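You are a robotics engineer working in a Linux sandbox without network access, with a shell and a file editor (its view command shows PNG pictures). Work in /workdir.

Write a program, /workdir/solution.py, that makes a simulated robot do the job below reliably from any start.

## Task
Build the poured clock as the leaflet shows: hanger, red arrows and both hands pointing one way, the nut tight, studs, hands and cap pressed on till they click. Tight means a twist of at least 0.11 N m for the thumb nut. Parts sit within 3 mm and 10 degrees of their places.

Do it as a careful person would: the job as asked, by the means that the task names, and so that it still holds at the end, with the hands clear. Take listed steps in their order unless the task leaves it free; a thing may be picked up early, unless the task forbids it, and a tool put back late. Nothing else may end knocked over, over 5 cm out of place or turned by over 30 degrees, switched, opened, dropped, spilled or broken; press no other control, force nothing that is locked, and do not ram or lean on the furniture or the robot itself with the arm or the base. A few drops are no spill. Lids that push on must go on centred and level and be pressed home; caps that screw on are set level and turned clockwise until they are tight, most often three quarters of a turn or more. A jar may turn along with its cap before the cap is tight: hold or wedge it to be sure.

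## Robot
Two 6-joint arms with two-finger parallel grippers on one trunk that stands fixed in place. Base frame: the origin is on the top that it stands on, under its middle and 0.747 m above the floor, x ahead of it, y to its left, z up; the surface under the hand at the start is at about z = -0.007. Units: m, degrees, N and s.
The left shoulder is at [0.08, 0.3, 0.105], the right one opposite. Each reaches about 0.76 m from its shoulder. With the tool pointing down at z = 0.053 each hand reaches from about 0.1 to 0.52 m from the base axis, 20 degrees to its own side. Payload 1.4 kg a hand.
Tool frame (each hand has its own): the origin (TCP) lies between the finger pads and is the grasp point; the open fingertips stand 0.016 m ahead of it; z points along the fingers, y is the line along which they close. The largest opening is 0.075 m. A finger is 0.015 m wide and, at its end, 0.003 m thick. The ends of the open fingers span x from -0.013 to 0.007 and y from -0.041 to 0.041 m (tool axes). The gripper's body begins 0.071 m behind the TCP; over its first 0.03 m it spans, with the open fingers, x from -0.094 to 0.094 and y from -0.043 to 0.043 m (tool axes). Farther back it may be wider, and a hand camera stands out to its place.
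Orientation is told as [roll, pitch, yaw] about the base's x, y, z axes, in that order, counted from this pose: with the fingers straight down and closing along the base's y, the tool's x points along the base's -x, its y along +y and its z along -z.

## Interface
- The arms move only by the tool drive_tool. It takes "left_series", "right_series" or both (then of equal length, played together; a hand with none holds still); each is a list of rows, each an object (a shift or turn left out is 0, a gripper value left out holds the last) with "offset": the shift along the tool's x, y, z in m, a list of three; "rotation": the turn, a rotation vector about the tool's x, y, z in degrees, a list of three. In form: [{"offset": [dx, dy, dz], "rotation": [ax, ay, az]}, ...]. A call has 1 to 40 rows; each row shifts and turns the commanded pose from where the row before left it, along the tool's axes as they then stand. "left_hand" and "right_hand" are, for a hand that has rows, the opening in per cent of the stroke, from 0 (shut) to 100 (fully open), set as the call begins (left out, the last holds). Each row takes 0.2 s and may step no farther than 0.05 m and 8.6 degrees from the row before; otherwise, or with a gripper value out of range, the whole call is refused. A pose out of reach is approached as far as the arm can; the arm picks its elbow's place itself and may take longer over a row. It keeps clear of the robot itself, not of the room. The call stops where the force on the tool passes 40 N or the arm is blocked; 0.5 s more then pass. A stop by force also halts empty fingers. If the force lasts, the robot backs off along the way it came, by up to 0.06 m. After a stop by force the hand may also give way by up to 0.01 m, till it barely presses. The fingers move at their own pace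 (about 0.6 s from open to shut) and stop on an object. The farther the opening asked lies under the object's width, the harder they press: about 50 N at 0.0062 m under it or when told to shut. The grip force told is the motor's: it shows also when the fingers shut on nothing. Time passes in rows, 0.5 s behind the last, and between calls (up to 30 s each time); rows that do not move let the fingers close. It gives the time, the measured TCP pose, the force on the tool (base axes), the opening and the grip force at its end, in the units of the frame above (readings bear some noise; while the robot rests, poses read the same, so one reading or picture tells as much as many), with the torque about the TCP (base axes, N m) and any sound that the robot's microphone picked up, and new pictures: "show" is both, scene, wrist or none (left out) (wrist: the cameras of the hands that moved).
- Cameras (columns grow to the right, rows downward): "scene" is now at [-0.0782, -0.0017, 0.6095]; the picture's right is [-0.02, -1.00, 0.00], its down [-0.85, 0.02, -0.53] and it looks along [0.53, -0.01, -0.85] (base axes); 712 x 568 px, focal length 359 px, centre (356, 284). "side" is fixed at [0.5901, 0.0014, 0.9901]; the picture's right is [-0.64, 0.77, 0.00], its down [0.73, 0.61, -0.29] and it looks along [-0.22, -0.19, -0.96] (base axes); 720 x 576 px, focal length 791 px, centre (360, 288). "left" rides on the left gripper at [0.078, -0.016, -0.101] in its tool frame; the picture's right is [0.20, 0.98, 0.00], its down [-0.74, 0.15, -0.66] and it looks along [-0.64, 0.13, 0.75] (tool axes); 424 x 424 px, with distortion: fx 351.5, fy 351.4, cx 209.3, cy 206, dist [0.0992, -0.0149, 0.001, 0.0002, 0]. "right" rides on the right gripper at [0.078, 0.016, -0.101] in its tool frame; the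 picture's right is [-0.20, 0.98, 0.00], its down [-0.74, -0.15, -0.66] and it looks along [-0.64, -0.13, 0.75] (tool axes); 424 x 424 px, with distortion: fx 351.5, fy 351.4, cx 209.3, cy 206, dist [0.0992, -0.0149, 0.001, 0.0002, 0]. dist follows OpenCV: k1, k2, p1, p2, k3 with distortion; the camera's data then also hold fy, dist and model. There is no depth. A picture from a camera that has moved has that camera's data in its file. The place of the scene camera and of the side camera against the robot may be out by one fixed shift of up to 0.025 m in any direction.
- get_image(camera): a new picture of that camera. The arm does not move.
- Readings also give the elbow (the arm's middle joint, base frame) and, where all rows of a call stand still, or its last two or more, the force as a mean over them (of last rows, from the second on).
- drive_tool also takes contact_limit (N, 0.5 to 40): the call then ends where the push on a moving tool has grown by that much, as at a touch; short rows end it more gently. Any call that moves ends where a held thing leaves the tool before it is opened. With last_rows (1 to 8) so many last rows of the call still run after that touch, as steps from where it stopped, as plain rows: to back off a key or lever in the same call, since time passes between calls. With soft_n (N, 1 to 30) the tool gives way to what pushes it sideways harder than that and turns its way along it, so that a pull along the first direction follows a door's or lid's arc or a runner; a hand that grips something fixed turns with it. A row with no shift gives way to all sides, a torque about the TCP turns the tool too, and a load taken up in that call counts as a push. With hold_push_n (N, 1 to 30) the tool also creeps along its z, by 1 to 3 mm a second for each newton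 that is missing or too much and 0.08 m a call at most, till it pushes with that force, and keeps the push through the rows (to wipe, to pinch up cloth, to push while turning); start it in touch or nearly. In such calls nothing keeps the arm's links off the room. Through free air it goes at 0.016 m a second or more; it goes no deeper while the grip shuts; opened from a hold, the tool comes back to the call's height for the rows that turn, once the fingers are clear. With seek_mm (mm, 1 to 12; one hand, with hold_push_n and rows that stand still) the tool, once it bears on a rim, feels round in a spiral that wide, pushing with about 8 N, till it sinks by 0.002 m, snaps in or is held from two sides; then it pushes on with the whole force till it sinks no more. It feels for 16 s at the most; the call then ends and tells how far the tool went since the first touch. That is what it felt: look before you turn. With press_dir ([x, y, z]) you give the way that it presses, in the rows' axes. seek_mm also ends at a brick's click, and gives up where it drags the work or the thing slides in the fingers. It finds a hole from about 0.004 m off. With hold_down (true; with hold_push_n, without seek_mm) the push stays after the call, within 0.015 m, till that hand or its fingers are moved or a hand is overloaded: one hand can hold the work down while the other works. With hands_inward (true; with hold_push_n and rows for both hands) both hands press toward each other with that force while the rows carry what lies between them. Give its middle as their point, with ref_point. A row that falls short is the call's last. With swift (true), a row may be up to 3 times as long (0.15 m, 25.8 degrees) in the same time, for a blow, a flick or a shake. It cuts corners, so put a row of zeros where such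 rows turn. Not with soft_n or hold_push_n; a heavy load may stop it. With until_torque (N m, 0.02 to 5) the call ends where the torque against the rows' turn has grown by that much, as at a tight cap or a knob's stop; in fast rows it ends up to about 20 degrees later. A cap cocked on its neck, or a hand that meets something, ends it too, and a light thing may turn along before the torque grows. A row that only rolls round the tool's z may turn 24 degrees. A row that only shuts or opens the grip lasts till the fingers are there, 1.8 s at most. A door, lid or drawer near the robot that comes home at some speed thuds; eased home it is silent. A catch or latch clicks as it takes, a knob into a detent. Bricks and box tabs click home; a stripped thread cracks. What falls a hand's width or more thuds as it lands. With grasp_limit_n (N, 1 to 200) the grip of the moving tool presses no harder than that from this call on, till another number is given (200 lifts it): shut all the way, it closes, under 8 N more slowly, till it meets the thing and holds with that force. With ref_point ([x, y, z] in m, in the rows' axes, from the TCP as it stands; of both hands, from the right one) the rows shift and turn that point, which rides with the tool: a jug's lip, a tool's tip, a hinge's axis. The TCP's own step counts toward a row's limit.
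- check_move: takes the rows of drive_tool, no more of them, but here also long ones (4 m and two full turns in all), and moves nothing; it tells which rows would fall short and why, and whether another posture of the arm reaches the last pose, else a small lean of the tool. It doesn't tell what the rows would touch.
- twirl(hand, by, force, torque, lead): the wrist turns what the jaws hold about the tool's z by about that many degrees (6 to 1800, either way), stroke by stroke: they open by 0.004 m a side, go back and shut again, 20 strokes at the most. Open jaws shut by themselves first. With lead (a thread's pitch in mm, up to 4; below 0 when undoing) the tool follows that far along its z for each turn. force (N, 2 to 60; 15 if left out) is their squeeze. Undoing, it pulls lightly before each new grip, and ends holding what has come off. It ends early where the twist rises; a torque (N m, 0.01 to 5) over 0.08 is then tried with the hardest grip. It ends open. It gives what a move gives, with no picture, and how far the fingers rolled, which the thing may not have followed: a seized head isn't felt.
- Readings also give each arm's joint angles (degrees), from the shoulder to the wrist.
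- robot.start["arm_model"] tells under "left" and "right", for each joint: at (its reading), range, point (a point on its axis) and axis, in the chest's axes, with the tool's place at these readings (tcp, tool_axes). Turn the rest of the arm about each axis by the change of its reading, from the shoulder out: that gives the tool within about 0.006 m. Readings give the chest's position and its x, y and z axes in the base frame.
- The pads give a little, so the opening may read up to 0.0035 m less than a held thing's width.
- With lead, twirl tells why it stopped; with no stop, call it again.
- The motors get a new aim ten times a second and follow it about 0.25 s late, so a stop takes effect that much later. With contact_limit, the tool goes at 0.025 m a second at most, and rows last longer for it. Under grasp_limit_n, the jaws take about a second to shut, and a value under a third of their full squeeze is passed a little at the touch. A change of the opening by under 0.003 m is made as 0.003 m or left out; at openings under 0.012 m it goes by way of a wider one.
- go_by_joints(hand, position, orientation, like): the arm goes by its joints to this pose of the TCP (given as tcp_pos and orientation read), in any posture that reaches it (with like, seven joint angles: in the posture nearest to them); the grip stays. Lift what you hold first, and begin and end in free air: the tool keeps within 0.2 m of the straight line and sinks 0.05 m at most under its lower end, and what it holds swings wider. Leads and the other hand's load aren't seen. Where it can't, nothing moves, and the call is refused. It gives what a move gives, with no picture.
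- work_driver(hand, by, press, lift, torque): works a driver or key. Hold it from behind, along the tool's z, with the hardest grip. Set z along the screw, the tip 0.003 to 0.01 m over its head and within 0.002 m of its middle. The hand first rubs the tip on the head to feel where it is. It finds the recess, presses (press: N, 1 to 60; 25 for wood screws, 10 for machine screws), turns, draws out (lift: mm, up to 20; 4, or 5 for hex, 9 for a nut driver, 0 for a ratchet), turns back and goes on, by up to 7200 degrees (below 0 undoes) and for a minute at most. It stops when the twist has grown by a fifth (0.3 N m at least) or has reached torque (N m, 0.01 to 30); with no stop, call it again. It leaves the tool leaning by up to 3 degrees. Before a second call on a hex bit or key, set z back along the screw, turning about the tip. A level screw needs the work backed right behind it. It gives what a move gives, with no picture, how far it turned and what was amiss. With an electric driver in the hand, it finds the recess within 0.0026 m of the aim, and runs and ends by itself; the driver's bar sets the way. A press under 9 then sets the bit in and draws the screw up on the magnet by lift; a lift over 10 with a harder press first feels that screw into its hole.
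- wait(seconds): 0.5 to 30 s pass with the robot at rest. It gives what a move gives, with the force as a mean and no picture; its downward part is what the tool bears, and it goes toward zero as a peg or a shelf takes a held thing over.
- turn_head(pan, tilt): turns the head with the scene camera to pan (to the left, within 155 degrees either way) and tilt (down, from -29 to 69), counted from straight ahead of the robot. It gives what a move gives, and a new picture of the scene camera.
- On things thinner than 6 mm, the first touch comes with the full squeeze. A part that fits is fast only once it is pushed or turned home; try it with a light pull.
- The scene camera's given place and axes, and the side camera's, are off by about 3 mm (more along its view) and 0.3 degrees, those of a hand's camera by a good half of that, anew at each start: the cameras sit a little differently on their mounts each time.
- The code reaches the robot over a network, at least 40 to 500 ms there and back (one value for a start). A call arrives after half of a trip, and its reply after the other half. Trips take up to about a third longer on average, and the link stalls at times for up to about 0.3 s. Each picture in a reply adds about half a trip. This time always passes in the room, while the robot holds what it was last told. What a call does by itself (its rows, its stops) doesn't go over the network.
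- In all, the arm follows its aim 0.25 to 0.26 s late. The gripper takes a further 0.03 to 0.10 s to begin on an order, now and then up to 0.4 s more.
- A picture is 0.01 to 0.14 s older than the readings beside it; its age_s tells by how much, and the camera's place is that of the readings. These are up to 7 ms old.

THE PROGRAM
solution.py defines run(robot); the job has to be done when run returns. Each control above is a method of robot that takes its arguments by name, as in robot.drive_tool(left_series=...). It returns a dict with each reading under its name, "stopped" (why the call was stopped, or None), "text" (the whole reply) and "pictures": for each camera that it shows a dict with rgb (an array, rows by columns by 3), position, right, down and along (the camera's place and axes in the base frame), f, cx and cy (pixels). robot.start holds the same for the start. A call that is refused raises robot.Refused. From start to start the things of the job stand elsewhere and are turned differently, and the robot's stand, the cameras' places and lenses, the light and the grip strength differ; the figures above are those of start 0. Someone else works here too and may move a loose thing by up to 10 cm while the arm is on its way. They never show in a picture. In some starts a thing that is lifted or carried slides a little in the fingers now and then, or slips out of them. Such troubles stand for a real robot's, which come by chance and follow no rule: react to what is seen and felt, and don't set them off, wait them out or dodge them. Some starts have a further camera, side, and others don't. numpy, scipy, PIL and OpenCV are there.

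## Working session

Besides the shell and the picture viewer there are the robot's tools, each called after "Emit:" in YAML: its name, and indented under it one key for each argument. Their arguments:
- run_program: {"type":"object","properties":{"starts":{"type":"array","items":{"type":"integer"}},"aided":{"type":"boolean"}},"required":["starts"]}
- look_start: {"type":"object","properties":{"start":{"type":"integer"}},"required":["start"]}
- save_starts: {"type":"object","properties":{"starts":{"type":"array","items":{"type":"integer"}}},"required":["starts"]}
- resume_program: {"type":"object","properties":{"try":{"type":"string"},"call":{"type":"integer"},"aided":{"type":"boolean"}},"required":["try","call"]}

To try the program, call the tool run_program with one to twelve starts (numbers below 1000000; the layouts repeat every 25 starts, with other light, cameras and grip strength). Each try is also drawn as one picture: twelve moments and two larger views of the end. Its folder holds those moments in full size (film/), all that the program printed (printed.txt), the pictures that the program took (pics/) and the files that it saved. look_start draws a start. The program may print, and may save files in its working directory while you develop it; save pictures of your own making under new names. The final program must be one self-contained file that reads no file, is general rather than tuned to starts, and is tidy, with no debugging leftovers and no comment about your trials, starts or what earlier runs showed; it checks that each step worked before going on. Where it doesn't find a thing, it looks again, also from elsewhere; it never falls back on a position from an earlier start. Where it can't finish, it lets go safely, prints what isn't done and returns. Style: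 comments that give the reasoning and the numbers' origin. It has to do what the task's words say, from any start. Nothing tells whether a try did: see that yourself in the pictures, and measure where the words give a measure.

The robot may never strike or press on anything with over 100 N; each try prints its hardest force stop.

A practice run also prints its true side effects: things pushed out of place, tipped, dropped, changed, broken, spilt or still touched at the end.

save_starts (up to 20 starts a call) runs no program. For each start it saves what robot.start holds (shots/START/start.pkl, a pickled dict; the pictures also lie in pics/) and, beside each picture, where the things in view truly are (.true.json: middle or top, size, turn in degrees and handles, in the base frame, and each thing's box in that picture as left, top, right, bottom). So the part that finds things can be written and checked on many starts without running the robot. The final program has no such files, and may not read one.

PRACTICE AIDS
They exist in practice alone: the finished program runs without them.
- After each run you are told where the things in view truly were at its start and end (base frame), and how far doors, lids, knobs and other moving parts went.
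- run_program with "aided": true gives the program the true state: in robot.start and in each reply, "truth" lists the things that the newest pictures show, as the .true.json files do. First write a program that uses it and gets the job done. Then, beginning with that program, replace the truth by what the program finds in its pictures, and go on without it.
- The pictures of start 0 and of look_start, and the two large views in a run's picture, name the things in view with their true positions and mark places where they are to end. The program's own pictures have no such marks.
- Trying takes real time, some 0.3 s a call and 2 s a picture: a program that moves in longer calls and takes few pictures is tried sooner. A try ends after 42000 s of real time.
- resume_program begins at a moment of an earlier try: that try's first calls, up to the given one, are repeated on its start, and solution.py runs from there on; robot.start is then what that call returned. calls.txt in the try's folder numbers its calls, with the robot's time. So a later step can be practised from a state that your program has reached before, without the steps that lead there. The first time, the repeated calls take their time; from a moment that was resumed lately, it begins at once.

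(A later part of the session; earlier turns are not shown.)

```bash
cd /workdir/dev; cp ../solution.py final_v1.py; cat far.py; python far.py; cat ../src/k_job.py
```

```text
import glob,json,numpy as np,collections
R=collections.defaultdict(list)
for d in sorted(glob.glob('/workdir/shots/*'),key=lambda d:int(d.split('/')[-1])):
    s=int(d.split('/')[-1]);m=0
    for f in glob.glob(d+'/pics/*.true.json'):
        J=json.load(open(f));J=J if isinstance(J,list) else [v for v in J.values() if isinstance(v,list)][0]
        for o in J:
            if 'centre' in o and o['name'] not in('leaflet','parts board'): m=max(m,min(np.hypot(o['centre'][0]-.06,o['centre'][1]-y) for y in(.3,-.3)))
    R[s%25].append(f'{s}:{m*1000:.0f}')
for k in sorted(R): print(' '.join(R[k]),end=' | ')
0:597 25:382 50:597 | 1:465 26:465 | 2:532 27:532 | 3:626 28:626 | 4:679 29:679 | 5:378 30:378 | 6:465 31:465 | 7:460 32:527 57:527 82:527 1007:337 | 8:466 33:466 | 9:773 34:773 59:773 109:773 1009:773 | 10:413 35:413 | 11:458 36:392 | 12:451 37:451 | 13:454 38:686 | 14:487 39:576 | 15:706 40:706 | 16:551 41:471 | 17:780 42:680 67:856 117:680 1017:856 | 18:432 43:432 | 19:425 44:425 | 20:700 45:519 | 21:456 46:456 | 22:642 47:642 | 23:409 48:409 | 24:479 49:479 | # ------------------------------------------------------------------ the job

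class Job(Handler):
    def is_home(self, part):
        """Whether the part sits in its seat, within about half of what the task allows."""
        for seat in self.seats(part):
            error = inv(seat.local) @ part.within(seat.parent)
            if part.name == "thumb nut":            # anywhere on the thread
                error[Z, 3] = max(error[Z, 3], 0)
            if (norm(error[:3, 3]) < 2 and tilt_of(error) < 6 * DEG and part.parent is seat.parent
                    and (part.name in ROUND + ("dial",) or abs(yaw_of(error)) < 4 * DEG)):
                return True
        return False

    def carry(self, part, regrasp):
        """Brings the part to its seat, or one station nearer to it. With regrasp, a part that
        is in a hand already is set down first."""
        seats = self.seats(part)
        if isinstance(part.parent, Arm):
            arm, stations = part.parent, seats
        else:
            if abs(part.pose[Z, Z]) < 0.5:
                self.tell_ends(part)
            stations, cost, arm, grip = self.plan(part, seats)
            if cost == np.inf:
                raise Trouble(f"no hand can take the {part.name}")
            self.failed.append((arm, part.pose @ grip))
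            (self.take_dial if part.name == "dial" else self.take)(part, arm, grip)
            self.failed.clear()
            regrasp = part.name != "dial" and abs(grip[Z, Y]) > ASKEW
            log_truth(part), checkpoint(self, "held " + part.name)  #dev
        if regrasp:
            stations = self.plan(part, seats, detour=True)[0][len(seats):]
        station, local = self.choose_place(arm, stations)
        if not station:
            station, local = self.choose_place(arm, self.plan(part, seats, detour=True)[0])
        self.put(arm, station, local)
        if station.is_seat and part.name in PRESSED and part not in self.done:
            self.press_again(part, station)
        log_truth(part), checkpoint(self, "put " + part.name)  #dev

    def press_again(self, part, seat):
        """The grip in which the part came was too slanted or too deep to press it home."""
        _, cost, arm, grip = self.plan(part, [seat])
        if cost < np.inf:
            self.grasp(part, arm, raised(grip, 0.7))
            arm.clicked = False
            self.press(arm)
        if part not in self.done:
            raise Trouble(f"the {part.name} did not click")
        self.let_go(arm, seat)

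    def withdraw(self):
        """Gets the hands out of whatever they were doing."""
        for arm in self.arms:
            if arm.held and not self.holds(arm, arm.held):
                print(f"the {arm.held.name} has left the fingers")
                part, arm.held = arm.held, None
                parent, z = self.support(part.pose[:3, 3], part)
                pose = upright(part.pose)
                pose[Z, 3] = z
                part.put(parent, inv(parent.pose) @ pose, doubt(6, 0.3, 0.5, 10))
            if not self.is_parked(arm):
                with contextlib.suppress(Stopped):
                    if not arm.held:
                        arm.set_opening(arm.opening + 12)
                        if abs(arm.pose[Z, Y]) > 0.7 and norm(self.kit["dial"].middle - arm.pose[:3, 3]) < 100:
                            self.back_out(arm)
                    self.rise(arm, 35)
                    arm.resync()
                if joint_room(arm.aim) < 6 * DEG:       # near its end a joint can hold the arm fast
                    arm.drive([np.clip(arm.aim, RANGES[0] + 10 * DEG, RANGES[1] - 10 * DEG)] * 3)
                    arm.resync()

    def mount(self, part):
        troubles = 0
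        for _ in range(14):
            try:
                if self.unsure:
                    self.withdraw()
                    self.locate(self.kit["holder"])
                    if not isinstance(part.parent, Arm) and part not in self.done:
                        self.locate(part)
                    self.unsure = False
                if part in self.done:
                    return
                if part.name in PRESSED or not self.is_home(part):
                    self.carry(part, regrasp=troubles % 3 == 2)
                    continue
                if part.name == "dial":
                    self.align_dial(-2 * DEG)
                elif part.name == "thumb nut":
                    self.tighten()
                self.done.append(part)
            except FAULTS as trouble:
                print(trouble)
                if not isinstance(trouble, Trouble): log(traceback.format_exc())  #dev
                log("TROUBLE", trouble)  #dev
                self.unsure, troubles = True, troubles + 1
                checkpoint(self, "trouble")  #dev
                if troubles > 6:
                    break
                if troubles > DEV.patience: break  #dev
        raise Trouble(f"the {part.name} could not be put in its place")

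    def clear_hands(self):
        """Sets down what a hand still holds, and takes both hands out of the way."""
        for arm in self.arms:
            with contextlib.suppress(*FAULTS):
                self.withdraw()
                if part := arm.held:
                    self.put(arm, *self.choose_place(arm, self.rests(part, self.seats(part)[0])))
            with contextlib.suppress(*FAULTS):
                if arm.held:
                    self.withdraw()
                    self.lay_aside(arm)
            with contextlib.suppress(*FAULTS):
                self.park(arm)

    def build(self):
        parts = [thing for name in SEATS for thing in self.things if thing.name == name]
        try:
            if self.kit["holder"].parent: self.survey = int  #dev
            for _ in range(3):
                try:
                    self.survey()
                    break
                except FAULTS as trouble:
                    print(trouble)
                    log("TROUBLE", traceback.format_exc())  #dev
                    self.withdraw()
            checkpoint(self, "surveyed")  #dev
            for part in parts:
                if part.name == DEV.until: break  #dev
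                self.unsure |= not part.parent
                self.mount(part)
        except FAULTS as trouble:
            if not isinstance(trouble, Trouble): log(traceback.format_exc())  #dev
            print(f"Stopping: {trouble}.")
        self.clear_hands()
        left = [part.name for part in parts if part not in self.done]
        print("Not done: " + ", ".join(left) if left else "The clock is built.")


def run(robot):
    Job(robot).build()
```

```bash
cd /workdir/src; cat e_arm.py g_motion.py
```

```text
# ------------------------------------------------------------------ one arm

# Rough mass (kg) and centre of links 2 to 6, for the torque of their weight.
MASSES = [(1.4, (0, 0, 132)), (1.0, (-30, 0, 122)), (0.45, (-40, 0, 37)), (0.4, (0, 0, 0)),
          (0.7, (5, 0, 75))]
# Under that torque a joint droops by its backlash, which a small torque (N m) takes up, and by
# some give per N m. These were fitted to the hand cameras' pictures of things that stand still.
BACKLASH, TAKE_UP = 0.2 * DEG, np.repeat([0.5, 0.15], 3)
GIVE = DEG * np.repeat([0.045, 0.2], 3)
# How far else a joint may be from its reading: a fixed offset, a share of its droop, two terms
# that vary with its angle, and play, which is new after each move.
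JOINT_DOUBT = np.array([DEG * np.repeat([0.8, 2.7], 3), [0.25] * 6, *[[0.2 * DEG] * 6] * 2])
PLAY = DEG * np.array([0.16, 0.08, 0.1, 0.16, 0.15, 0.15])
FOOT_TILT = twist(DEG * np.array([0, 0, 0, 0.12, -0.95, 0]))    # from the same fit, for both arms
# Friction leaves each joint this far short of its command, so commands lead by as much. The
# lead builds up over the joint's first travel. Both were measured with small steps.
FRICTION = DEG * np.array([0.18, 0.28, 0.27, 0.20, 0.15, 0.20])
FRICTION_TRAVEL = DEG * np.array([0.17, 0.05, 0.05, 0.07, 0.05, 0.07])
STIFFNESS = 1000 * np.array([80, 80, 80, 10, 10, 10])   # N mm a radian, from pressing on a top
ROW_GRAIN = doubt(0.1, 0.1, 0.01, 0.01)     # finer parts of a row get lost on the way
MOST_TRIM = doubt(7, 7, 2, 2)           # more than friction explains; it would press with 4 N
PARKED = DEG * np.array([0, -26, 72, 78, 0, 0])     # high over its own foot, out of the head's view
# Sections of a finger: z, far x, inner and outer y from its pad. The near x is always 7.
FINGER = np.array([[14.5, -4, 0, 3], [-13, -28, 0.8, 7.5], [-45, -58, 3, 21], [-72, -84, 8, 27]])


def finger_hulls(opening, margin=0):
    return np.array([[(x, side * (opening / 2 + y), z) for z, far, inner, outer in FINGER
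                      for x in (far - margin, 7 + margin) for y in (inner - margin, outer + margin)]
                     for side in (-1, 1)])


def finger_points(opening):
    points = []
    for z in (14.5, 10, 5, -1, -8, -16, -25, -35, -45):
        far, inner, outer = (np.interp(-z, -FINGER[:, 0], FINGER[:, k]) for k in (1, 2, 3))
        ys = np.outer([-1, 1], opening / 2 + np.array([inner, outer])).ravel()
        points.append(at_height(grid(np.linspace(far, 7, 3 if z > 0 else 5), ys), z))
    return np.concatenate(points)


def body_points(side, opening):
    """The gripper behind its fingers: racks that slide out with them, motor and camera."""
    half = max(43, opening / 2 + 28)
    return np.r_[at_height(grid(np.linspace(-72, 7, 5), (-opening / 2 - 25, opening / 2 + 25)), -60),
                 at_height(grid(np.linspace(-93, 6, 6), np.linspace(-half, half, 5)), -71),
                 at_height(grid([-94], np.linspace(-half, half, 5)), -50),
                 at_height(grid((-93, -44, 6), (-half, half)), -88),
                 np.concatenate([at_height(circle(62, -44, 0, 8), z) for z in (-115, -142, -169, -195)]),
                 np.concatenate([at_height(circle(width, 80, -16 * side, 10), z)
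                                 for width, z in ((28, -88), (38, -100), (34, -122))]),
                 at_height(grid((10, 30, 50), (-10, 10)), -95)]


def arm_points(side, joints):
    """Points round the wrist's motors, the forearm and the elbow, in base axes."""
    links = link_poses(side, joints)
    wrist = np.array([*itertools.product((-105, -35), (-40, 40), (-35, 40, 105)),
                      *itertools.product([40], (-39, -13, 13, 39), range(-35, 106, 28))])
    forearm = np.array([*itertools.product((-85, -30), (-30, 30), (-10, 70, 150, 220)),
                        *itertools.product((-30, 30), (-36, 36), (-30, 30))])
    return np.concatenate([apply(links[3], wrist), apply(links[2], forearm)], -2)


class Arm:
    """Drives one arm by true poses, and is the frame of its tool."""

    def __init__(self, robot, belief, name):
        self.robot, self.belief, self.name = robot, belief, name
        self.side = side = 1 if name == "left" else -1
        self.axis = np.array([LINKS[0][0][X], side * ARM_Y])
        self.terms = belief.add(JOINT_DOUBT.ravel()).reshape(JOINT_DOUBT.shape)
        belief.mean[self.terms[1]] = 1
        self.play = belief.add(PLAY)
        self.foot = Frame(belief, None, shift(*self.axis) @ FOOT_TILT, doubt(3, 2, 0.18))
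        mount = shift(78, -16 * side, -101)
        mount[:3, :3] = Rotation.from_matrix(np.transpose([
            [0.203 * side, 0.979, 0], [-0.739, 0.153 * side, -0.656],
            [-0.6426, 0.133 * side, 0.7545]])).as_matrix()
        self.camera = Frame(belief, self, mount @ shift(z=-1.1), doubt(1, 2.1, 0.16, 0.16))
        self.held, self.clicked = None, False
        self.joints = np.zeros(6)
        self.read(robot.start)
        self.restart()

    def restart(self):
        """After a stop, or a call that steers itself, the robot's command is where the arm is."""
        self.command, self.aim = self.reading, self.joints
        self.slack = self.trim = np.zeros(6)

    def resync(self):
        """In free air the arm is within a few millimetres of the robot's command, which the
        one kept here is eased toward. After a stop under load it may be far out."""
        error = untwist(inv(link_poses(self.side, self.aim)[6]) @ self.reading)
        self.command = self.command @ twist(error * (0.2 if (abs(error) < MOST_TRIM).all() else 1))

    def read(self, reply):
        self.reading = shift(*np.multiply(reply[self.name + "_tcp_pos"], 1000))
        self.reading[:3, :3] = Rotation.from_euler(
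            "xyz", reply[self.name + "_orientation"], degrees=True).as_matrix() @ DOWN[:3, :3]
        self.opening = 1000 * reply[self.name + "_opening"]
        self.clicked |= any(word in str(reply.get("heard")) for word in ("snap", "click"))
        self.leant = any(self.name in key and "leant" in key for key in reply)
        joints = joints_for(self.side, self.reading)
        kept = np.exp(-abs(joints - self.joints) / (0.6 * DEG) - 0.05)
        stretched = np.interp(joints[2] / DEG, (22, 32), (3, 1))    # the model holds less well there
        self.belief.fade(self.play, kept, stretched * PLAY * np.sqrt(1 - kept ** 2))
        self.joints, self.pattern, self.known = joints, self.patterns(joints), {}

    def patterns(self, joints):
        """What the terms of JOINT_DOUBT are multiplied by in a posture."""
        links = link_poses(self.side, joints)
        torque, mass, moment = np.zeros(joints.shape), 0, 0
        for k in range(5, 0, -1):
            mass += MASSES[k - 1][0]
            moment = moment + MASSES[k - 1][0] * (links[k] @ [*MASSES[k - 1][1], 1])[..., :3]
            lever = (moment - mass * links[k][..., :3, 3]) / 1000
            torque[..., k] = (np.cross(lever, [0, 0, -9.81]) * links[k][..., :3, LINKS[k][1]]).sum(-1)
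        swing = joints - DEG * np.array([0, 20, 90, 60, 0, 0])      # from a usual posture
        droop = BACKLASH * np.tanh(torque / TAKE_UP) + GIVE * torque
        return np.stack([np.ones(joints.shape), droop, np.sin(swing), 1 - np.cos(swing)], -2)

    @property
    def true_joints(self):
        mean = self.belief.mean
        return self.joints + (self.pattern * mean[self.terms]).sum(0) + mean[self.play]

    @property
    def base(self):
        """Carries the model of the arm to where its foot truly stands."""
        return self.foot.pose @ shift(*-self.axis)

    def state(self):
        mean, joints = self.belief.mean, self.true_joints
        key = len(mean), *joints, *mean[self.foot.index]
            links = self.base @ link_poses(self.side, joints)
            axes = np.array([link[:3, axis] for link, (_, axis) in zip(links, LINKS)])
            screws = np.c_[np.cross(links[:6, :3, 3], axes), axes].T
            slopes = self.foot.state()[1]
            slopes[:, self.terms] = screws[:, None] * self.pattern
            slopes[:, self.play] = screws
            self.known = {key: (links[6], slopes)}
        return tuple(part.copy() for part in self.known[key])

    @property
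    def pose(self):
        return self.state()[0]

    @property
    def shape(self):
        left, right = finger_hulls(self.opening, 0.4)
        return Shape(99).solid(left).solid(right)

    @property
    def load(self):
        """The corners of the held part in tool axes."""
        return apply(self.held.within(self), self.held.shape.corners) if self.held else None

    def joints_at(self, tool):
        """The joint readings at which the tool truly has this pose."""
        true = joints = joints_for(self.side, inv(self.base) @ tool)
        for _ in range(2):
            joints = true - (self.patterns(joints) * self.belief.mean[self.terms]).sum(-2)
        return joints

    def tool_at(self, joints):
        joints = joints + (self.patterns(joints) * self.belief.mean[self.terms]).sum(-2)
        return self.base @ link_poses(self.side, joints)[6]

    def series(self, steps):
        return {self.name + "_series": [{"offset": (step[:3] / 1000).tolist(),
                                         "rotation": (step[3:] / DEG).tolist()} for step in steps]}

    def allows(self, postures):
        """Whether the robot, which keeps clear of itself, lets the arm take these postures."""
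        postures = postures[np.isfinite(postures).all(1)]
        tools = link_poses(self.side, postures)[6]
        if (apply(tools, np.array([[0, 0, 0], -TCP]))[..., X] > 260).all():
            return True
        lead = np.linspace([self.aim, PARKED], [PARKED, postures[0]], 3, False, axis=1)
        tools = [self.command, *link_poses(self.side, lead.reshape(6, 6))[6], *tools]
        steps = [untwist(inv(a) @ b) for a, b in zip(tools, tools[1:])]
        try:
            text = self.robot.check_move(**self.series(steps))["text"]
        except self.robot.Refused:
            return False
        short = re.search(r"short: rows? [\d, to]*?(\d+) \(", text)
        log("   check", text[:90]) if "every" not in text else 0  #dev
        return not short or int(short[1]) <= 6

    def drive(self, postures, opening=None, skips=2, **options):
        """Moves through the joint readings, one to a row. The robot's command carries over
        from call to call, so it is kept here too."""
        if not np.isfinite(postures).all():
            raise Trouble(f"a pose is out of the {self.name} arm's reach")
        if opening is not None:
            options[self.name + "_hand"] = float(np.clip(100 * opening / STROKE, 0, 100))
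        tools = link_poses(self.side, np.array([self.aim, *postures]))[6]
        postures = np.concatenate([
            np.linspace(start, end, 1 + len(between(*ends, 42, 7.8 * DEG)))[1:]
            for start, end, *ends in zip([self.aim, *postures], postures, tools, tools[1:])])
        aims, commands, steps = [self.aim, *np.clip(postures[:40], *RANGES)], [self.command], []
        for last, aim in zip(aims, aims[1:]):
            self.slack = np.clip(self.slack + (aim - last) / FRICTION_TRAVEL, -1, 1)
            command = link_poses(self.side, np.clip(aim + FRICTION * self.slack, *RANGES))[6]
            steps.append(ROW_GRAIN * np.round(untwist(inv(commands[-1]) @ command) / ROW_GRAIN))
            commands.append(commands[-1] @ twist(steps[-1]))
        try:
            reply = self.robot.drive_tool(**self.series(steps), **options)
        except self.robot.Refused as refusal:
            raise Trouble(f"the robot refused a move: {refusal}") from refusal
        self.aim, self.command, count = aims[-1], commands[-1], len(steps)
        self.read(reply)
        log_move(self, count, options, reply)  #dev
        reach = " ".join(str(reply[key]) for key in reply if "out of reach" in key)
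        short = re.search(r"row (\d+): ([^;]*); short by ([\d.]+) m and ([\d.]+) deg", reach)
        if reply["stopped"] or reach and not short:
            self.restart()
            raise Stopped(f"the {self.name} arm stopped: {reply['stopped'] or reach}")
        if short:
            # The call ended part way through that row. A degree counts like 4 mm.
            count, step = int(short[1]), steps[int(short[1]) - 1]
            missing = min(1, (1000 * float(short[3]) + 4 * float(short[4]))
                          / (norm(step[:3]) + 4 * norm(step[3:]) / DEG + 1e-9))
            self.aim = aims[count] + missing * (aims[count - 1] - aims[count])
            self.command = commands[count - 1] @ twist((1 - missing) * step)
            if abs(self.aim - postures[-1]).max() < 2.5 * DEG:
                return
            if not skips or count == len(postures):
                raise Stopped(f"the {self.name} arm fell short: {short[2]}")
        if count < len(postures):
            self.drive(postures[count:], None, skips - bool(short), **options)

    def follow(self, poses, free=True, **options):
        """Moves through true poses. If the tool is free, what it is off its aim is partly sag
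        and partly chance, and most of it is trimmed away; else it is a push, and is not."""
        if free:
            error = untwist(inv(self.pose) @ self.tool_at(self.aim))
            self.trim = np.clip(0.7 * self.trim + 0.3 * error, -MOST_TRIM, MOST_TRIM)
        self.drive(self.joints_at(np.array([*poses, poses[-1]]) @ twist(self.trim)), **options)

    def push(self, point, forces, turns=(0, 0, 0), start=None):
        """Pushes with these forces, one to a row, at a point that touches something, while the
        tool turns about it by these rotation vectors (all in base axes). The joints are springs,
        so each one's aim leads by its share of the torque."""
        turns = twist(np.pad(np.broadcast_to(turns, np.shape(forces)), [(0, 0), (3, 0)]))
        tools = shift(*point) @ turns @ shift(*-point) @ self.tool_at(self.joints if start is None else start)
        links = self.base @ link_poses(self.side, joints_for(self.side, inv(self.base) @ tools))
        torques = [(np.cross(point - link[:, :3, 3], forces) * link[:, :3, axis]).sum(1)
                   for link, (_, axis) in zip(links, LINKS)]
        self.drive(self.joints_at(tools) + np.transpose(torques) / STIFFNESS)

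    def move(self, goal, step=12.0, **options):
        self.follow(between(self.pose, goal, step), **options)

    def set_opening(self, opening, **options):
        self.slack = np.zeros(6)        # else the hand would creep on meanwhile
        self.drive([self.aim] * 3, opening, **options)


def between(start, end, step=20.0, turn_step=7 * DEG):
    """Poses along the straight way from one pose to another, without the first."""
    way = end[:3, 3] - start[:3, 3]
    swing = untwist(inv(start) @ end) * [0, 0, 0, 1, 1, 1]
    count = int(np.ceil(max(norm(way) / step, norm(swing) / turn_step, 1e-9)))
    return np.array([shift(*way * k / count) @ start @ twist(swing * k / count)
                     for k in range(1, count + 1)])
# ------------------------------------------------------------------ moving about

BLOCKED = 100                           # the crowding of a pose that touches something
# The leaflet is seen only from afar, and the shaft could slip between the arm's test points.
EXTRA_ROOM = {"leaflet": 6, "movement": (0, 8, 8)}


class Relief:
    """Height maps of the obstacles, grown by three margins: the least for the fingers, the
    least for the rest of the arm, and a comfortable one."""

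    MARGINS = (1.2, 6, 16)
    ORIGIN, CELL, SIZE = np.array([-350, -950]), 2.0, np.array([700, 950])

    def __init__(self, floor):
        self.heights = np.stack([np.full(self.SIZE, floor + margin, np.float32)
                                 for margin in (0.2, 4, 12)])

    def add(self, shape, pose, extra=0.0):
        for planes, corners in shape.solids:
            cells = (apply(pose, corners)[:, :2] - self.ORIGIN) / self.CELL
            planes = np.float32(planes @ inv(pose))
            slope = np.where(abs(planes[:, 2]) < 1e-5, 1e-5, planes[:, 2])
            for heights, margin in zip(self.heights, np.add(self.MARGINS, extra)):
                pad = margin / self.CELL + 2
                low = np.clip(cells.min(0) - pad, 0, self.SIZE).astype(int)
                high = np.clip(cells.max(0) + pad, 0, self.SIZE).astype(int)
                xs, ys = (np.float32(np.arange(low[k], high[k]) * self.CELL + self.ORIGIN[k])
                          for k in (X, Y))
                level = (float(margin) - planes[:, 3] - xs[:, None, None] * planes[:, 0]
                         - ys[:, None] * planes[:, 1]) / slope
                top, bottom = level[..., slope > 0].min(2), level[..., slope < 0].max(2)
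                window = heights[low[0]:high[0], low[1]:high[1]]
                np.maximum(window, top, out=window, where=top > bottom)

    def height(self, points, margin):
        cells = np.clip(np.nan_to_num(points[..., :2] - self.ORIGIN) / self.CELL + 0.5,
                        0, self.SIZE - 1).astype(int)
        return self.heights[margin, cells[..., 0], cells[..., 1]]

    def touches(self, points, margin):
        return (points[..., 2] < self.height(points, margin)).any(-1)

    def crowding(self, arm, tools, opening, load=None):
        """For tool poses: 0 with room to spare, up to 7 with little, or BLOCKED."""
        base = arm.base
        joints = joints_for(arm.side, inv(base) @ tools)
        fingers = finger_points(opening)
        fingers = apply(tools, fingers if load is None else np.r_[fingers, load])
        body = apply(tools, body_points(arm.side, opening))
        rest = np.concatenate([body, apply(base, arm_points(arm.side, joints))], -2)
        # The robot may refuse to fold its gripper nearer than 62 mm to its upper arm's axis.
        near = apply(inv(base @ link_poses(arm.side, np.nan_to_num(joints))[1]),
                     np.concatenate([body, fingers[..., ::12, :]], -2))
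        near[..., Z] -= np.clip(near[..., Z], 0, 264)
        near = norm(near, axis=-1).min(-1)
        folded = (near < 62) | (joints[..., 2] + joints[..., 3] > 208 * DEG)
        return np.where(self.touches(fingers, 0) | self.touches(rest, 1) | (near < 42), BLOCKED,
                        self.touches(fingers, 1) + 5 * folded + self.touches(rest, 2))


def leaning(yaw, lean):
    """Tool axes with the fingers leaning from straight down toward the direction yaw. With a
    lean above 0 the camera is on the low side."""
    return turn(Z, yaw) @ turn(Y, -np.asarray(lean)) @ DOWN


def raised(pose, height):
    return shift(z=height) @ pose


class Mover(World):
    """Brings the arms from place to place without touching anything."""

    def __init__(self, robot):
        super().__init__(robot)
        self.walls = Relief(-np.inf)
        self.last = None                # the newest picture of a hand camera

    def robot_shape(self, resting=None):
        """The head's pole, both arms' feet and their plates, and an arm resting over its foot."""
        parts = [(circle(96, corners=12), 60), (box(-110, 30, -30, 30), 700)]
        for arm in self.arms:
            y = arm.axis[Y]
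            parts += [(box(20, 100, y - 110, y + 110), 20), (circle(96, *arm.axis, 12), 140)]
            parts += [(circle(120, 45, y, 8), 700), (circle(136, *arm.axis, 16), 200)] * (arm is resting)
        shape = Shape(99)
        for outline, top in parts:
            shape.solid(np.r_[at_height(outline, -20), at_height(outline, top)])
        return shape

    def relief(self, arm=None, without=()):
        relief = Relief(self.table.pose[2, 3])
        for thing, pose in self.placed().items():
            if thing not in without and thing.rests_on(self.table):
                relief.add(thing.shape, pose, EXTRA_ROOM.get(thing.name, 0))
        if arm:
            relief.add(self.robot_shape(self.arms[arm.side > 0]), np.eye(4))
            np.maximum(relief.heights, self.walls.heights, out=relief.heights)
        return relief

    def note_walls(self, pictures):
        """The green top stands in a corner, with walls behind the leaflet and to its right."""
        points = [apply(thing.pose, thing.shape.corners) for thing in self.placed()]
        for picture in pictures:
            green = cv2.morphologyEx(np.uint8(picture.layers[0][..., TABLE] > 0.6) & picture.clear,
                                     cv2.MORPH_OPEN, np.ones((7, 7)))
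            _, labels, stats, _ = cv2.connectedComponentsWithStats(green)
            green = (green > 0) & (stats[labels, cv2.CC_STAT_AREA] > 1500)
            points.append(picture.on_level(np.argwhere(green)[::3, ::-1], self.table.pose[2, 3]))
        points = np.concatenate(points)[:, :2]
        sides = ConvexHull(points[norm(points, axis=1) < 1500]).equations
        xs, ys = (np.arange(Relief.SIZE[k]) * Relief.CELL + Relief.ORIGIN[k] for k in (X, Y))
        leaflet = self.kit["leaflet"]
        corner = leaflet.pose[:2, :2].sum(1) if leaflet.parent else np.array([1, -0.5])
        room = np.full(Relief.SIZE, np.inf)
        for nx, ny, offset in sides[sides[:, :2] @ corner > -0.5]:
            room = np.minimum(room, -nx * xs[:, None] - ny * ys - offset)
        room[(abs(xs[:, None] - 110) < 220) & (abs(abs(ys) - ARM_Y) < 70)] = 99     # the parked arms
        self.walls.heights = np.float32([np.where(room < margin, 2000, -np.inf) for margin in (12, 15, 35)])

    def route(self, arm, goal, opening):
        """Joint postures to the goal by the lowest arch that is clear, and whether one is."""
        relief, best = self.relief(arm), None
        load = arm.load
        for arch, wrist in itertools.product((0, 0.12, 0.25, 0.45, 0.7, 1), (0, 1)):
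            share = arch * np.array([0, 1, 1, wrist, wrist, 0])
            knots = [arm.aim, *(end + share * (PARKED - end) for end in (arm.aim, goal)), goal]
            way = np.concatenate([np.linspace(a, b, 80) for a, b in zip(knots, knots[1:])])
            tools = arm.tool_at(way)
            # Rows may be 50 mm and 8.6 degrees long; count the way in a little less than that.
            swing = Rotation.from_matrix(np.swapaxes(tools[:-1, :3, :3], 1, 2) @ tools[1:, :3, :3])
            rows = np.r_[0, np.cumsum(np.maximum(norm(np.diff(tools[:, :3, 3], axis=0), axis=1) / 36,
                                                 swing.magnitude() / (7 * DEG)) + 1e-9)]
            crowding = relief.crowding(arm, tools[1::2], opening, load) @ np.diff(rows)[::2]
            if crowding < 1.2 * BLOCKED and not arm.allows(way[np.searchsorted(
                    rows, np.linspace(min(0.5, rows[-1]), rows[-1], 30))]):
                crowding += 1.2 * BLOCKED
            if best is None or crowding + 0.05 * rows[-1] < best[0]:
                best = crowding + 0.05 * rows[-1], crowding, way, rows
            if crowding < 0.1:
                break
        _, crowding, way, rows = best
        log(f"  route arch {arch} crowding {crowding:.1f} rows {rows[-1]:.1f}") if crowding > 0.1 else 0  #dev
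        steps = np.linspace(0, rows[-1], int(rows[-1]) + 2)[1:]
        way = np.transpose([np.interp(steps, rows, angles) for angles in way.T])
        return way, crowding < 1.2 * BLOCKED

    @staticmethod
    def is_parked(arm):
        return abs(arm.aim - PARKED).max() < 2 * DEG

    def park(self, arm):
        if not self.is_parked(arm):
            arm.drive(self.route(arm, PARKED, arm.opening)[0])

    def make_way_for(self, arm):
        """Only one arm is out over the table at a time."""
        self.park(self.arms[arm.side > 0])

    def travel(self, arm, tool, opening=None):
        self.make_way_for(arm)
        goal = arm.joints_at(tool)
        if joint_room(goal) < -DEG:
            raise Trouble(f"a pose is out of the {arm.name} arm's reach")
        for _ in range(2):
            way, clear = self.route(arm, goal, opening or arm.opening)
            if clear:
                arm.trim = np.zeros(6)
                arm.drive([*way, goal, goal], opening)
                return arm.resync()
            self.park(arm)
        raise NoWay(f"there is no clear way for the {arm.name} arm")

    def look(self, arm):
        self.last = self.picture(arm)
        return self.observe(self.last)

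    def viewpoint(self, arm, point, distance, slant, roll, across):
        """Cost and pose of the tool that shows the point above the gap between the fingers,
        seen at about that slant from straight above, with the wrist rolled about so far, and
        with the line of sight square to the direction across."""
        sight = (arm.camera.local @ [0, -0.25 * distance, 0.97 * distance, 1])[:3]
        yaws, leans = grid(np.arange(0, 360, 10), np.arange(-25, 56, 8)).T * DEG
        # At the end of its reach, the hand looks down steeply only when it is rolled over.
        tools = leaning(yaws, leans) @ turn(Z, np.c_[[0, -112, 112]] * DEG)
        tools = shift(*point) @ tools.reshape(-1, 4, 4) @ shift(*-sight)
        joints = arm.joints_at(tools)
        fine = joint_room(joints) > 4 * DEG
        if not fine.any():
            return np.inf, None
        tools, joints = tools[fine], joints[fine]
        # The arm may not be calibrated yet, so it must also be clear 20 mm lower down.
        relief = self.relief(arm)
        crowding = relief.crowding(arm, raised(tools, -20), STROKE, arm.load)
        sights = ((tools @ arm.camera.local)[:, :3, 3] - point) / distance
        if distance < 260:              # a small thing must be seen down to its foot
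            rays = point + sights[:, None] * np.c_[12:120:3] - [0, 0, 6]
            crowding += 5 * (rays[..., Z] < relief.height(rays, 0)).any(1)
        cost = (np.where(crowding >= BLOCKED, np.inf, 0.3 * crowding) + 0.5 * abs(joints[:, 4])
                + 2 * abs(np.arccos(sights[:, Z].clip(-1, 1)) - slant * DEG)
                + 0.5 * abs(joints[:, 5] - roll * DEG) + 6 * (sights @ across) ** 2
                + np.interp(joints[:, 2] / DEG, (22, 32), (0.5, 0))
                + np.interp(joint_room(joints) / DEG, (4, 9), (0.5, 0)))
        return cost.min(), tools[cost.argmin()]

    def view(self, point, distance, slant=35, roll=0.0, arms=None, across=(0, 0, 0)):
        """Looks at a point with the hand camera that gets there best. Gives what it saw."""
        self.last = None
        for farther in (0, 30, 70, 150, 260) if distance < 350 else (0, -50, -100, -160):
            offers = [(*self.viewpoint(arm, point, distance + farther, slant, roll, across), arm)
                      for arm in arms or self.arms]
            # An arm that is out already is sooner there; one that holds a part sees less.
            cost, tool, arm = min(offers, key=lambda offer: offer[0] + 2 * bool(offer[2].held)
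                                  + 0.4 * self.is_parked(offer[2]))
            if cost < np.inf:
                with contextlib.suppress(NoWay):
                    self.travel(arm, tool, None if arm.held else STROKE)
                    return self.look(arm)
        return set()
```

```bash
cd /workdir/src; grep -n "stud\|cap" b_shapes.py | head -30; cat a_base.py | sed -n 75,146p; cat h_search.py
```

```text
190:    """A stud or the cap: 12 mm wide and round."""
238:    "stud": knob_shape([(12, 4.6), (12, 12.2), (11.1, 13.3), (9, 13.7)], GOLD)
240:    "cap": knob_shape([(12, 0), (12, 9), (6, 12.2)], RED),
242:KNOBS = ("stud", "cap")
250:         "stud": (0.4, 2.4, -3), "hour hand": (39, 4, -2), "minute hand": (45.4, 4.2, -2),
251:         "cap": (52.2, 2.5, -3)}


def adjoint(pose):
    """Carries a small twist from the pose's own axes to the axes it is given in."""
    out = np.zeros((6, 6))
    out[:3, :3] = out[3:, 3:] = pose[:3, :3]
    out[:3, 3:] = np.cross(pose[:3, 3], pose[:3, :3].T).T
    return out


def wrap(angle):
    return (angle + np.pi) % (2 * np.pi) - np.pi


def yaw_of(pose):
    return np.arctan2(pose[1, 0] - pose[0, 1], pose[0, 0] + pose[1, 1])


def tilt_of(pose):
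    return np.arccos(np.clip(pose[2, 2], -1, 1))


def upright(pose):
    """The pose with its tilt taken out."""
    return shift(*pose[:3, 3]) @ turn(Z, yaw_of(pose))


# ------------------------------------------------------------------ arm kinematics

# Offset and axis of each joint, and the joints' ranges, as in robot.start["arm_model"].
# The fingers stand 44 mm off the last joint's axis.
LINKS = [((60, 0, 105), Z), ((20, 0, 0), Y), ((0, 0, 264), Y),
         ((-60, 0, 245), Y), ((0, 0, 74), X), ((0, 0, 0), Z)]
TCP = np.array([44, 0, 166.2])
ARM_Y = 300
RANGES = DEG * np.array([[-148, -88, 2, -88, -88, -118], [148, 118, 175, 88, 88, 118]])
STRAIGHT = np.arctan2(60, 245)          # the elbow's reading with the arm stretched out
STROKE = 75
DOWN = turn(Y, np.pi)                   # the tool's axes with the fingers straight down


def link_poses(side, joints):
    """Poses of the six links and of the tool; side is 1 for the left arm, -1 for the right."""
    pose, poses = shift(y=side * ARM_Y), []
    for k, (offset, axis) in enumerate(LINKS):
        pose = pose @ shift(*offset) @ turn(axis, joints[..., k])
        poses.append(pose)
    return poses + [pose @ shift(*TCP)]


def joints_for(side, tool):
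    """Closed-form joint angles with the elbow up; NaN where a pose is out of reach."""
    wrist = tool[..., :3, 3] - tool[..., :3, :3] @ TCP - LINKS[0][0] - [0, side * ARM_Y, 0]
    swivel = np.arctan2(wrist[..., 1], wrist[..., 0])
    hand = turn(Z, -swivel) @ tool
    pitch = np.arctan2(hand[..., 0, 2], hand[..., 2, 2]) % (2 * np.pi)
    out = norm(wrist[..., :2], axis=-1) - 20 - 74 * np.sin(pitch)
    up = wrist[..., 2] - 74 * np.cos(pitch)
    upper, fore = 264, np.hypot(245, 60)
    cosine = (out ** 2 + up ** 2 - upper ** 2 - fore ** 2) / (2 * upper * fore)
    bend = np.arccos(np.where(abs(cosine) < 1.004, np.clip(cosine, -1, 1), np.nan))
    shoulder = np.arctan2(out, up) - np.arctan2(fore * np.sin(bend), upper + fore * cosine)
    elbow = bend + STRAIGHT
    return np.stack([swivel, shoulder, elbow, pitch - shoulder - elbow,
                     np.arcsin(np.clip(-hand[..., 1, 2], -1, 1)),
                     np.arctan2(hand[..., 1, 0], hand[..., 1, 1])], -1)


def joint_room(joints):
    """How far the joint nearest to its end stop is from it; negative if out of reach."""
    room = np.minimum(joints - RANGES[0], RANGES[1] - joints).min(-1)
    return np.nan_to_num(room, nan=-1.0)
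# ------------------------------------------------------------------ finding the kit

BIG = ("holder", "board", "dial", "movement")       # the head camera can make these out
PANS = (0, 40, -40)                                 # together these views take in the table


class Finder(Mover):
    def __init__(self, robot):
        super().__init__(robot)
        self.kit = {name: self.new(name) for name in SHAPES if name != "stud"}
        self.studs = [self.new("stud") for _ in range(4)]
        for name, (x, y, angle) in ON_BOARD.items():
            self.kit[name].put(self.kit["board"], shift(x, y, 18) @ turn(Z, angle),
                               doubt(0.6, 0.15, 0.3, 1))
        self.specks = []                # places where a small part may be: odds against, name, point
        self.tried = []                 # and the places that have been looked at for nothing
        self.failed = []                # arms and tool poses with which taking the part went wrong
        self.done = []                  # the parts that are in their places
        self.unsure = False             # something went wrong, so things may have moved

    def calibrate_camera(self, arm):
        """The fingers' outline tells how the camera sits on the gripper."""
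        picture = self.picture(arm)
        fingers = Thing(self.belief, "fingers", finger_outline(arm.opening))
        fingers.put(arm, np.eye(4), doubt(0.05, 0.05))
        log_picture(self, picture)  #dev
        picture.clear[:] = 1
        return self.fit(picture, fingers)

    def head_picture(self, pan, tilt=52):
        self.head.loosen(doubt(0, 0, 0.05, 0.03))
        return self.picture(None, self.robot.turn_head(pan=pan, tilt=tilt)["pictures"]["scene"])

    def look(self, arm):
        """A hand's camera sees the dial that it holds edge on, so the head looks too."""
        seen = set()
        if arm.held is self.kit["dial"]:
            x, y, _ = arm.held.middle
            pan, tilt = np.arctan2([y, 570], [x + 80, np.hypot(x + 80, y)]) / DEG
            seen = self.observe(self.head_picture(5 * round(pan / 5), min(5 * round(tilt / 5), 65)), BIG[:3])
        return seen | super().look(arm)

    def survey(self):
        """Finds everything. Both hands look at the big things, which calibrates the arms."""
        for arm in self.arms:
            self.calibrate_camera(arm)
            arm.drive(self.route(arm, PARKED, STROKE)[0], 24)
            self.calibrate_camera(arm)
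        pictures = [self.head_picture(pan) for pan in PANS]
        big, sure = [self.kit[name] for name in BIG], set()
        for picture, thing in itertools.product(pictures, big + [self.kit["leaflet"]]):
            if not thing.parent:
                self.find(picture, thing)
        self.note_walls(pictures)
        for arm, (thing, roll) in itertools.product(self.arms, zip(big, (0, 50, -50, 0))):
            if thing.parent and (norm(thing.pose[:2, 3] - arm.axis) < 620 or thing is big[0]):
                seen = self.view(thing.pose[:3, 3], 270, roll=roll, arms=[arm])
                sure |= {other for other in big if other in seen and self.read_arrow(self.last, other)}
        for thing in big:
            if thing not in sure:
                self.locate(thing)
        self.note_walls(pictures)       # again, as the head camera's shift is known by now
        self.note_puck()
        for picture, knob in itertools.product(pictures, (self.studs[0], self.kit["cap"])):
            self.note_specks(picture, knob)
        log("specks", [(round(a, 1), b, c.round()) for a, b, c in self.specks])  #dev
        for knob in self.studs + [self.kit["cap"]]:
            with contextlib.suppress(Trouble):      # it is looked for again when it is needed
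                self.locate(knob)
        log_truth(*big)  #dev

    def note_puck(self):
        """The dial lies on a puck, which it hides."""
        self.kit["puck"].put(self.kit["dial"], shift(z=-35), doubt(2))
        self.kit["puck"].hand_over(self.table)

    def confirm(self, thing, arm=None):
        """Whether a close view, first from where that arm is, shows the thing in its place."""
        for slant in (None, 35, 55)[0 if arm else 1:]:
            seen = (self.view(thing.middle, 270 if thing.name in BIG else 175, slant) if slant
                    else self.look(arm))
            if thing in seen and self.read_arrow(self.last, thing):
                return True
        return False

    def lookouts(self, near):
        """Pictures from ever farther afield: round a point, by the head, all over the table."""
        views = [(near, distance, 30) for distance in (230, 400) if near is not None] + [None]
        views += [(thing.middle * (1 + 60 / norm(thing.middle)), 250, 20)       # hidden from the head
                  for thing in self.placed() if thing.name in BIG and thing.root is thing]
        for reach, angles in ((150, (-90, -45, 0, 45, 90)), (480, (-45, 0, 45, 90))):
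            views += [([*arm.axis + reach * turn(Z, arm.side * angle * DEG)[:2, X], 0], 400, 30, 0, [arm])
                      for arm in self.arms for angle in angles]
        for view in views:
            if view is None:
                for arm in self.arms:
                    self.park(arm)
                yield from map(self.head_picture, PANS)
            else:
                self.view(*view)
                if self.last:
                    yield self.last

    def locate(self, thing):
        """Makes sure of where a thing is: someone may have moved it, or it may have fallen."""
        if thing.root is not thing:
            self.locate(thing.root)
        may_topple = thing.name in KNOBS and thing.root is not self.kit["holder"]
        if thing.parent and not may_topple and self.confirm(thing):
            return
        near, thing.parent = thing.middle if thing.parent else None, None
        if near is not None:
            self.specks, self.tried = [(0, thing.name, near)] * may_topple, []
        if self.try_specks(thing):
            return
        for picture in self.lookouts(near):
            if thing.name not in BIG:
                self.note_specks(picture, thing)
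                if self.try_specks(thing):
                    return
            elif self.find(picture, thing) and self.confirm(thing):
                if thing.name == "dial":
                    self.note_puck()
                log_truth(thing)  #dev
                return
            thing.parent = None
        raise Trouble(f"the {thing.name} is nowhere to be seen")

    def find_specks(self, picture, thing):
        """Patches of a small part's colour and size that nothing known accounts for: the odds
        against each, and its place."""
        relief, view, placed = self.relief(), inv(picture.camera.pose), self.placed()
        known = np.concatenate([apply(pose, other.shape.spots[
            (other.shape.spots[:, 3] == thing.shape.spots[0, 3]) & (other.shape.spots[:, 4] > 0), :3])
            for other, pose in placed.items()])
        known = picture.project(apply(view, known))
        robot = self.robot_shape()
        for hull in self.arm_hulls(self.arms[0])[:3] + self.arm_hulls(self.arms[1])[:3]:
            robot.solid(hull)
        blockers = [(robot, np.eye(4))] + [(other.shape, pose) for other, pose in placed.items()
                                           if other.name == "leaflet"]
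        for pixel, area in zip(*picture.patches(thing)):
            ray = picture.on_level(np.tile(pixel, (23, 1)), self.table.pose[Z, 3] + np.c_[52:6:-2])
            # It may lie on anything that the ray passes closely over, or on the table behind.
            ground = relief.height(ray, 0)
            likely = np.diff(ray[:, Z] - 9.1 < ground, prepend=0) > 0
            likely[-1] = ground[-1] < self.table.pose[Z, 3] + 1
            for point in ray[likely]:
                scale = picture.focal[0] / apply(view, point[None])[0, Z]
                size = area / scale ** 2 / ConvexHull(thing.shape.corners[:, :2]).volume / 1.27
                if (0.08 < size < 3.5 and norm(point) < 1100
                        and (norm(known - pixel, axis=1) > 6 * scale + 3).all()
                        and not hidden(point[None], picture.camera.pose[:3, 3], blockers)):
                    yield abs(np.log(size)) + min((point - ray[-1])[Z] / 16, 1), point

    def note_specks(self, picture, thing):
        for odds, point in self.find_specks(picture, thing):
            odds += 1.5 * sum(norm(point - place) < 14 for place in self.tried)
            if odds < 3.3:
                self.specks.append((odds, thing.name, point))

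    def try_specks(self, thing):
        """Looks at the likeliest places. A drop of paint can pass for a knob from one side,
        and a knob on its side for an upright one, so a second look from elsewhere decides."""
        for _ in range(10):
            specks = [speck for speck in self.specks if speck[1] == thing.name]
            if not specks:
                break
            point = min(specks, key=lambda speck: speck[0])[2]
            self.specks = [speck for speck in self.specks
                           if speck[1] != thing.name or norm(speck[2] - point) > 14]
            self.view(point, 170, 25)
            specks = [(odds + norm(place - point) / 10, place)
                      for odds, place in (self.find_specks(self.last, thing) if self.last else [])
                      if norm(place - point) < 25 and odds < 2]
            if specks:
                favours = self.identify(thing, min(specks, key=lambda speck: speck[0])[1])
                if thing.parent:
                    point, thing.parent = thing.middle, None
                    self.view(point, 140, 65, 60)
                    if self.last:
                        self.identify(thing, point, favours)
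            if thing.parent:
                log_truth(thing)  #dev
                return True
            self.tried.append(point)
        return False

    def tell_ends(self, knob):
        """Only from its side can one see which way round a knob lies."""
        point, axis, parent = knob.middle, knob.pose[:3, Z], knob.parent
        local, knob.parent = knob.within(parent), None
        self.view(point, 150, 25, across=axis)
        if self.last:
            self.identify(knob, point)
        if not knob.parent:
            knob.put(parent, local, doubt(1.5, 0.15, 0.3, 10, local))
        log_truth(knob)  #dev

    def identify(self, thing, point, favours=0.0):
        """Places the thing if the newest picture shows it in line with the point, lying in any
        way. Gives how much worse than the best each of the ways fits."""
        pixel = self.last.project(apply(inv(self.last.camera.pose), point[None]))
        (parent, z), choices = self.support(point, thing), []
        for lying in resting_poses(thing):
            middle = apply(lying, thing.shape.middle[None])[0]
            place = upright(inv(parent.pose) @ shift(*self.last.on_level(pixel, z + middle[Z])[0, :2], z))
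            any_way = thing.name in ROUND and abs(lying[Z, Z]) > 0.5
            sigmas = doubt(np.ptp(thing.shape.corners[:, Y]) / 7, 0.15, 0.3, 0 if any_way else 15, lying)
            choices += [(parent, place @ turn(Z, angle * DEG) @ shift(*-middle[:2]) @ lying, sigmas)
                        for angle in range(0, 360, 360 if any_way else 30)]
        # Seen end on, a lying knob looks like one that stands, as most do.
        standing = np.r_[0.12, np.zeros(len(choices) - 2), 0.08] if thing.name in KNOBS else 0
        merits = self.try_poses(self.last, thing, choices, favours + standing)
        if merits.max() < (1.6 if thing.name in KNOBS else 1.05):
            thing.parent = None
        return np.maximum(merits - merits.max(), -0.3)

    def support(self, point, without):
        """What a small thing at this place lies on, and the height of that."""
        best = self.table, self.table.pose[Z, 3]
        for thing, pose in self.placed().items():
            if thing.name in BIG + ("puck",) and thing is not without and thing.rests_on(self.table):
                for planes, corners in thing.shape.solids:
                    top = corners[:, Z].max()
                    inside = planes @ [*apply(inv(pose), point[None])[0, :2], top - 1, 1]
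                    wide = np.ptp(corners[:, :2], axis=0).min() > 20
                    if wide and inside.max() < 0 and pose[Z, 3] + top > best[1]:
                        best = thing, pose[Z, 3] + top
        return best
```

```bash
cd /workdir/dev; cat hooks.py | head -120; ls ../shots/9/pics ../shots/17/pics; ./E <<'X'
import cv2,numpy as np,glob
ims=[cv2.imread(glob.glob(f'/workdir/shots/{s}/pics/*scene.png')[0]) for s in (9,17,67,20)]
ims=[cv2.resize(i,(712,568)) for i in ims]
cv2.imwrite('/workdir/v/a.png',np.vstack([np.hstack(ims[:2]),np.hstack(ims[2:])]))
X
```

```text
# ---- dev hooks
import pickle,os,time,json,traceback,sys
np.set_printoptions(suppress=True,linewidth=200,precision=2)
cv2.setNumThreads(1)
class DEV: out=None;save=False;npic=0;last=None;ov=None;truth={};robot=None;line='';patience=2;F=12;until=None;t0=time.time()
def log(*a):
    flush_picture()
    if DEV.out: print(*a,file=DEV.out,flush=True)
def flush_picture():
    if DEV.line and DEV.out: print(f'   p{DEV.npic}:'+DEV.line,file=DEV.out,flush=True)
    if DEV.line and DEV.save and DEV.ov is not None: cv2.imwrite(f'ov/{DEV.npic:03d}.jpg',DEV.ov,[cv2.IMWRITE_JPEG_QUALITY,88])
    DEV.line=''
def log_picture(world,picture):
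    if picture is DEV.last: return
    flush_picture();DEV.last=picture;DEV.npic+=1;DEV.line=' '
    DEV.ov=cv2.resize(picture.rgb[...,::-1],None,fx=2,fy=2,interpolation=cv2.INTER_CUBIC)
    if DEV.save:
        os.makedirs('ov',exist_ok=True);arm=[a for a in world.arms if a.camera is picture.camera]
        pickle.dump((world,arm[0] if arm else None,DEV.robot.data[id(picture.rgb)]),open(f'ov/{DEV.npic:03d}.pkl','wb'))
def log_fit(picture,outline,share,colour,merit,mean,cov):
    t=outline.thing;d=t.belief.mean-mean;s=np.sqrt(np.diag(cov))+1e-9;m=np.sqrt(abs((d/s)@np.linalg.solve(cov/np.outer(s,s)+1e-9*np.eye(len(d)),d/s)))
    DEV.line+=f" {t.name[:4]}{'' if merit else '!'}({len(outline.edges)} {share:.2f} {colour:.1f} m{m:.1f})"
    if DEV.ov is not None and picture is DEV.last:
        for u in outline.trace(t.within(picture.camera))[0]:
            if abs(u).max()<2000: cv2.circle(DEV.ov,tuple(np.round(((u+.5)*2-.5)*16).astype(int)),13,(0,255,0) if merit else (255,0,255),-1,cv2.LINE_AA,4)
def extras(r): return {k:v for k,v in r.items() if not k.startswith(('left_','right_','chest','head','left j','right j')) and k not in('stopped','text','time','truth','pictures')}
def log_move(arm,n,options,r):
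    if DEV.save:
        with open('moves.pkl','ab') as f: pickle.dump(dict(n=DEV.robot.n,rows=n,side=arm.side,aim=arm.aim,slack=arm.slack,cmd=joints_for(arm.side,arm.command),q=arm.joints,F=r[arm.name+'_ft_force'],T=r[arm.name+'_wrist_torque'],trim=arm.trim,t=r['time'],stopped=r['stopped']),f)
    o={k:v for k,v in options.items() if k!='show'}
    log(f"  c{DEV.robot.n} {arm.name[0]} {n}r at",arm.pose[:3,3].round(1),'lag',(arm.command[:3,3]-arm.reading[:3,3]).round(1),'F',np.array(r[arm.name+'_ft_force']).round(0),f'op {arm.opening:.1f}',o or '',r['stopped'] or '',extras(r) or '')
class Proxy:
    def __init__(s,r): s.r=r;s.start=r.start;s.Refused=r.Refused;s.n=0;s.data={};s.note(r.start)
    def __reduce__(s): return (the_robot,())
    def note(s,r):
        for p in (r.get('pictures') or {}).values(): s.data[id(p['rgb'])]=p
        while len(s.data)>12: s.data.pop(next(iter(s.data)))
        if r.get('truth'): DEV.truth=r['truth']
    def __getattr__(s,k):
        f=getattr(s.r,k)
        def g(**a):
            s.n+=1;r=f(**a);s.note(r);return r
        return g
def the_robot(): return DEV.robot
def log_truth(*things):
    for t in things:
        c=[o for o in DEV.truth if o['name'].endswith(t.name)]
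        if c:
            p=apply(t.pose,(t.shape.corners.min(0)+t.shape.corners.max(0))[None]/2)[0];o=min(c,key=lambda o:norm(np.array(o['centre'])*1e3-p))
            log('   TRUE',t.name,np.array(o['centre'])*1e3,'z',np.array(o['foot_top_z'])*1e3,'yaw',o['yaw'],'tilt',o.get('tilt'),'| est',p.round(1),f'yaw {yaw_of(t.pose)/DEG:.1f} tilt {tilt_of(t.pose)/DEG:.1f}')
def checkpoint(job,tag):
    log(f'== {tag} call {DEV.robot.n} real {time.time()-DEV.t0:.0f}s cpu {time.process_time():.0f}s')
    os.makedirs('ck',exist_ok=True);pickle.dump((job,DEV.npic),open(f'ck/{DEV.robot.n}.pkl','wb'))
def upgrade(job):
    for t in job.things: t.shape=SHAPES[t.name]
    job.__dict__.setdefault('failed',[])
    for o in [job]+job.arms: o.robot=DEV.robot
    if not hasattr(job,'walls'): job.walls=Relief(-np.inf);job.walls.heights[:,job.beyond_walls]=2000
    return job
Relief.__getstate__=lambda s:np.packbits(s.heights>1000)
Relief.__setstate__=lambda s,b:setattr(s,'heights',np.float32(np.where(np.unpackbits(b).reshape(3,*Relief.SIZE),2000,-np.inf)))
def dev_run(robot):
    DEV.robot=Proxy(robot);DEV.out=open('log.txt','w');DEV.save=True;job=None
    if robot.start.get('time',1)>0.5:
        import types;sys.modules['ck']=types.SimpleNamespace(NoRobot=type('N',(),{}))
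        tr,n=open('/workdir/dev/resume.txt').read().split();DEV.robot.n=int(n);job,DEV.npic=pickle.load(open(f'/workdir/runs/{tr}/ck/{n}.pkl','rb'))
        upgrade(job)
    try: main(DEV.robot,job)
    except Exception: log(traceback.format_exc());print("CRASH",traceback.format_exc()[-100:])
    log('end',DEV.robot.n,'calls',DEV.npic,'pictures',f'real {time.time()-DEV.t0:.0f}s cpu {time.process_time():.0f}s')
def main(robot,job):
    (job or Job(robot)).build()
Job.__getstate__=lambda s:{**s.__dict__,'last':None}
Thing.__getstate__=lambda s:{**s.__dict__,'shape':None}
../shots/17/pics:
000_left.json
000_left.png
000_left.true.json
000_right.json
000_right.png
000_right.true.json
000_scene.json
000_scene.png
000_scene.true.json
000_side.json
000_side.png
000_side.true.json

../shots/9/pics:
000_left.json
000_left.png
000_left.true.json
000_right.json
000_right.png
000_right.true.json
000_scene.json
000_scene.png
000_scene.true.json
000_side.json
000_side.png
000_side.true.json
```

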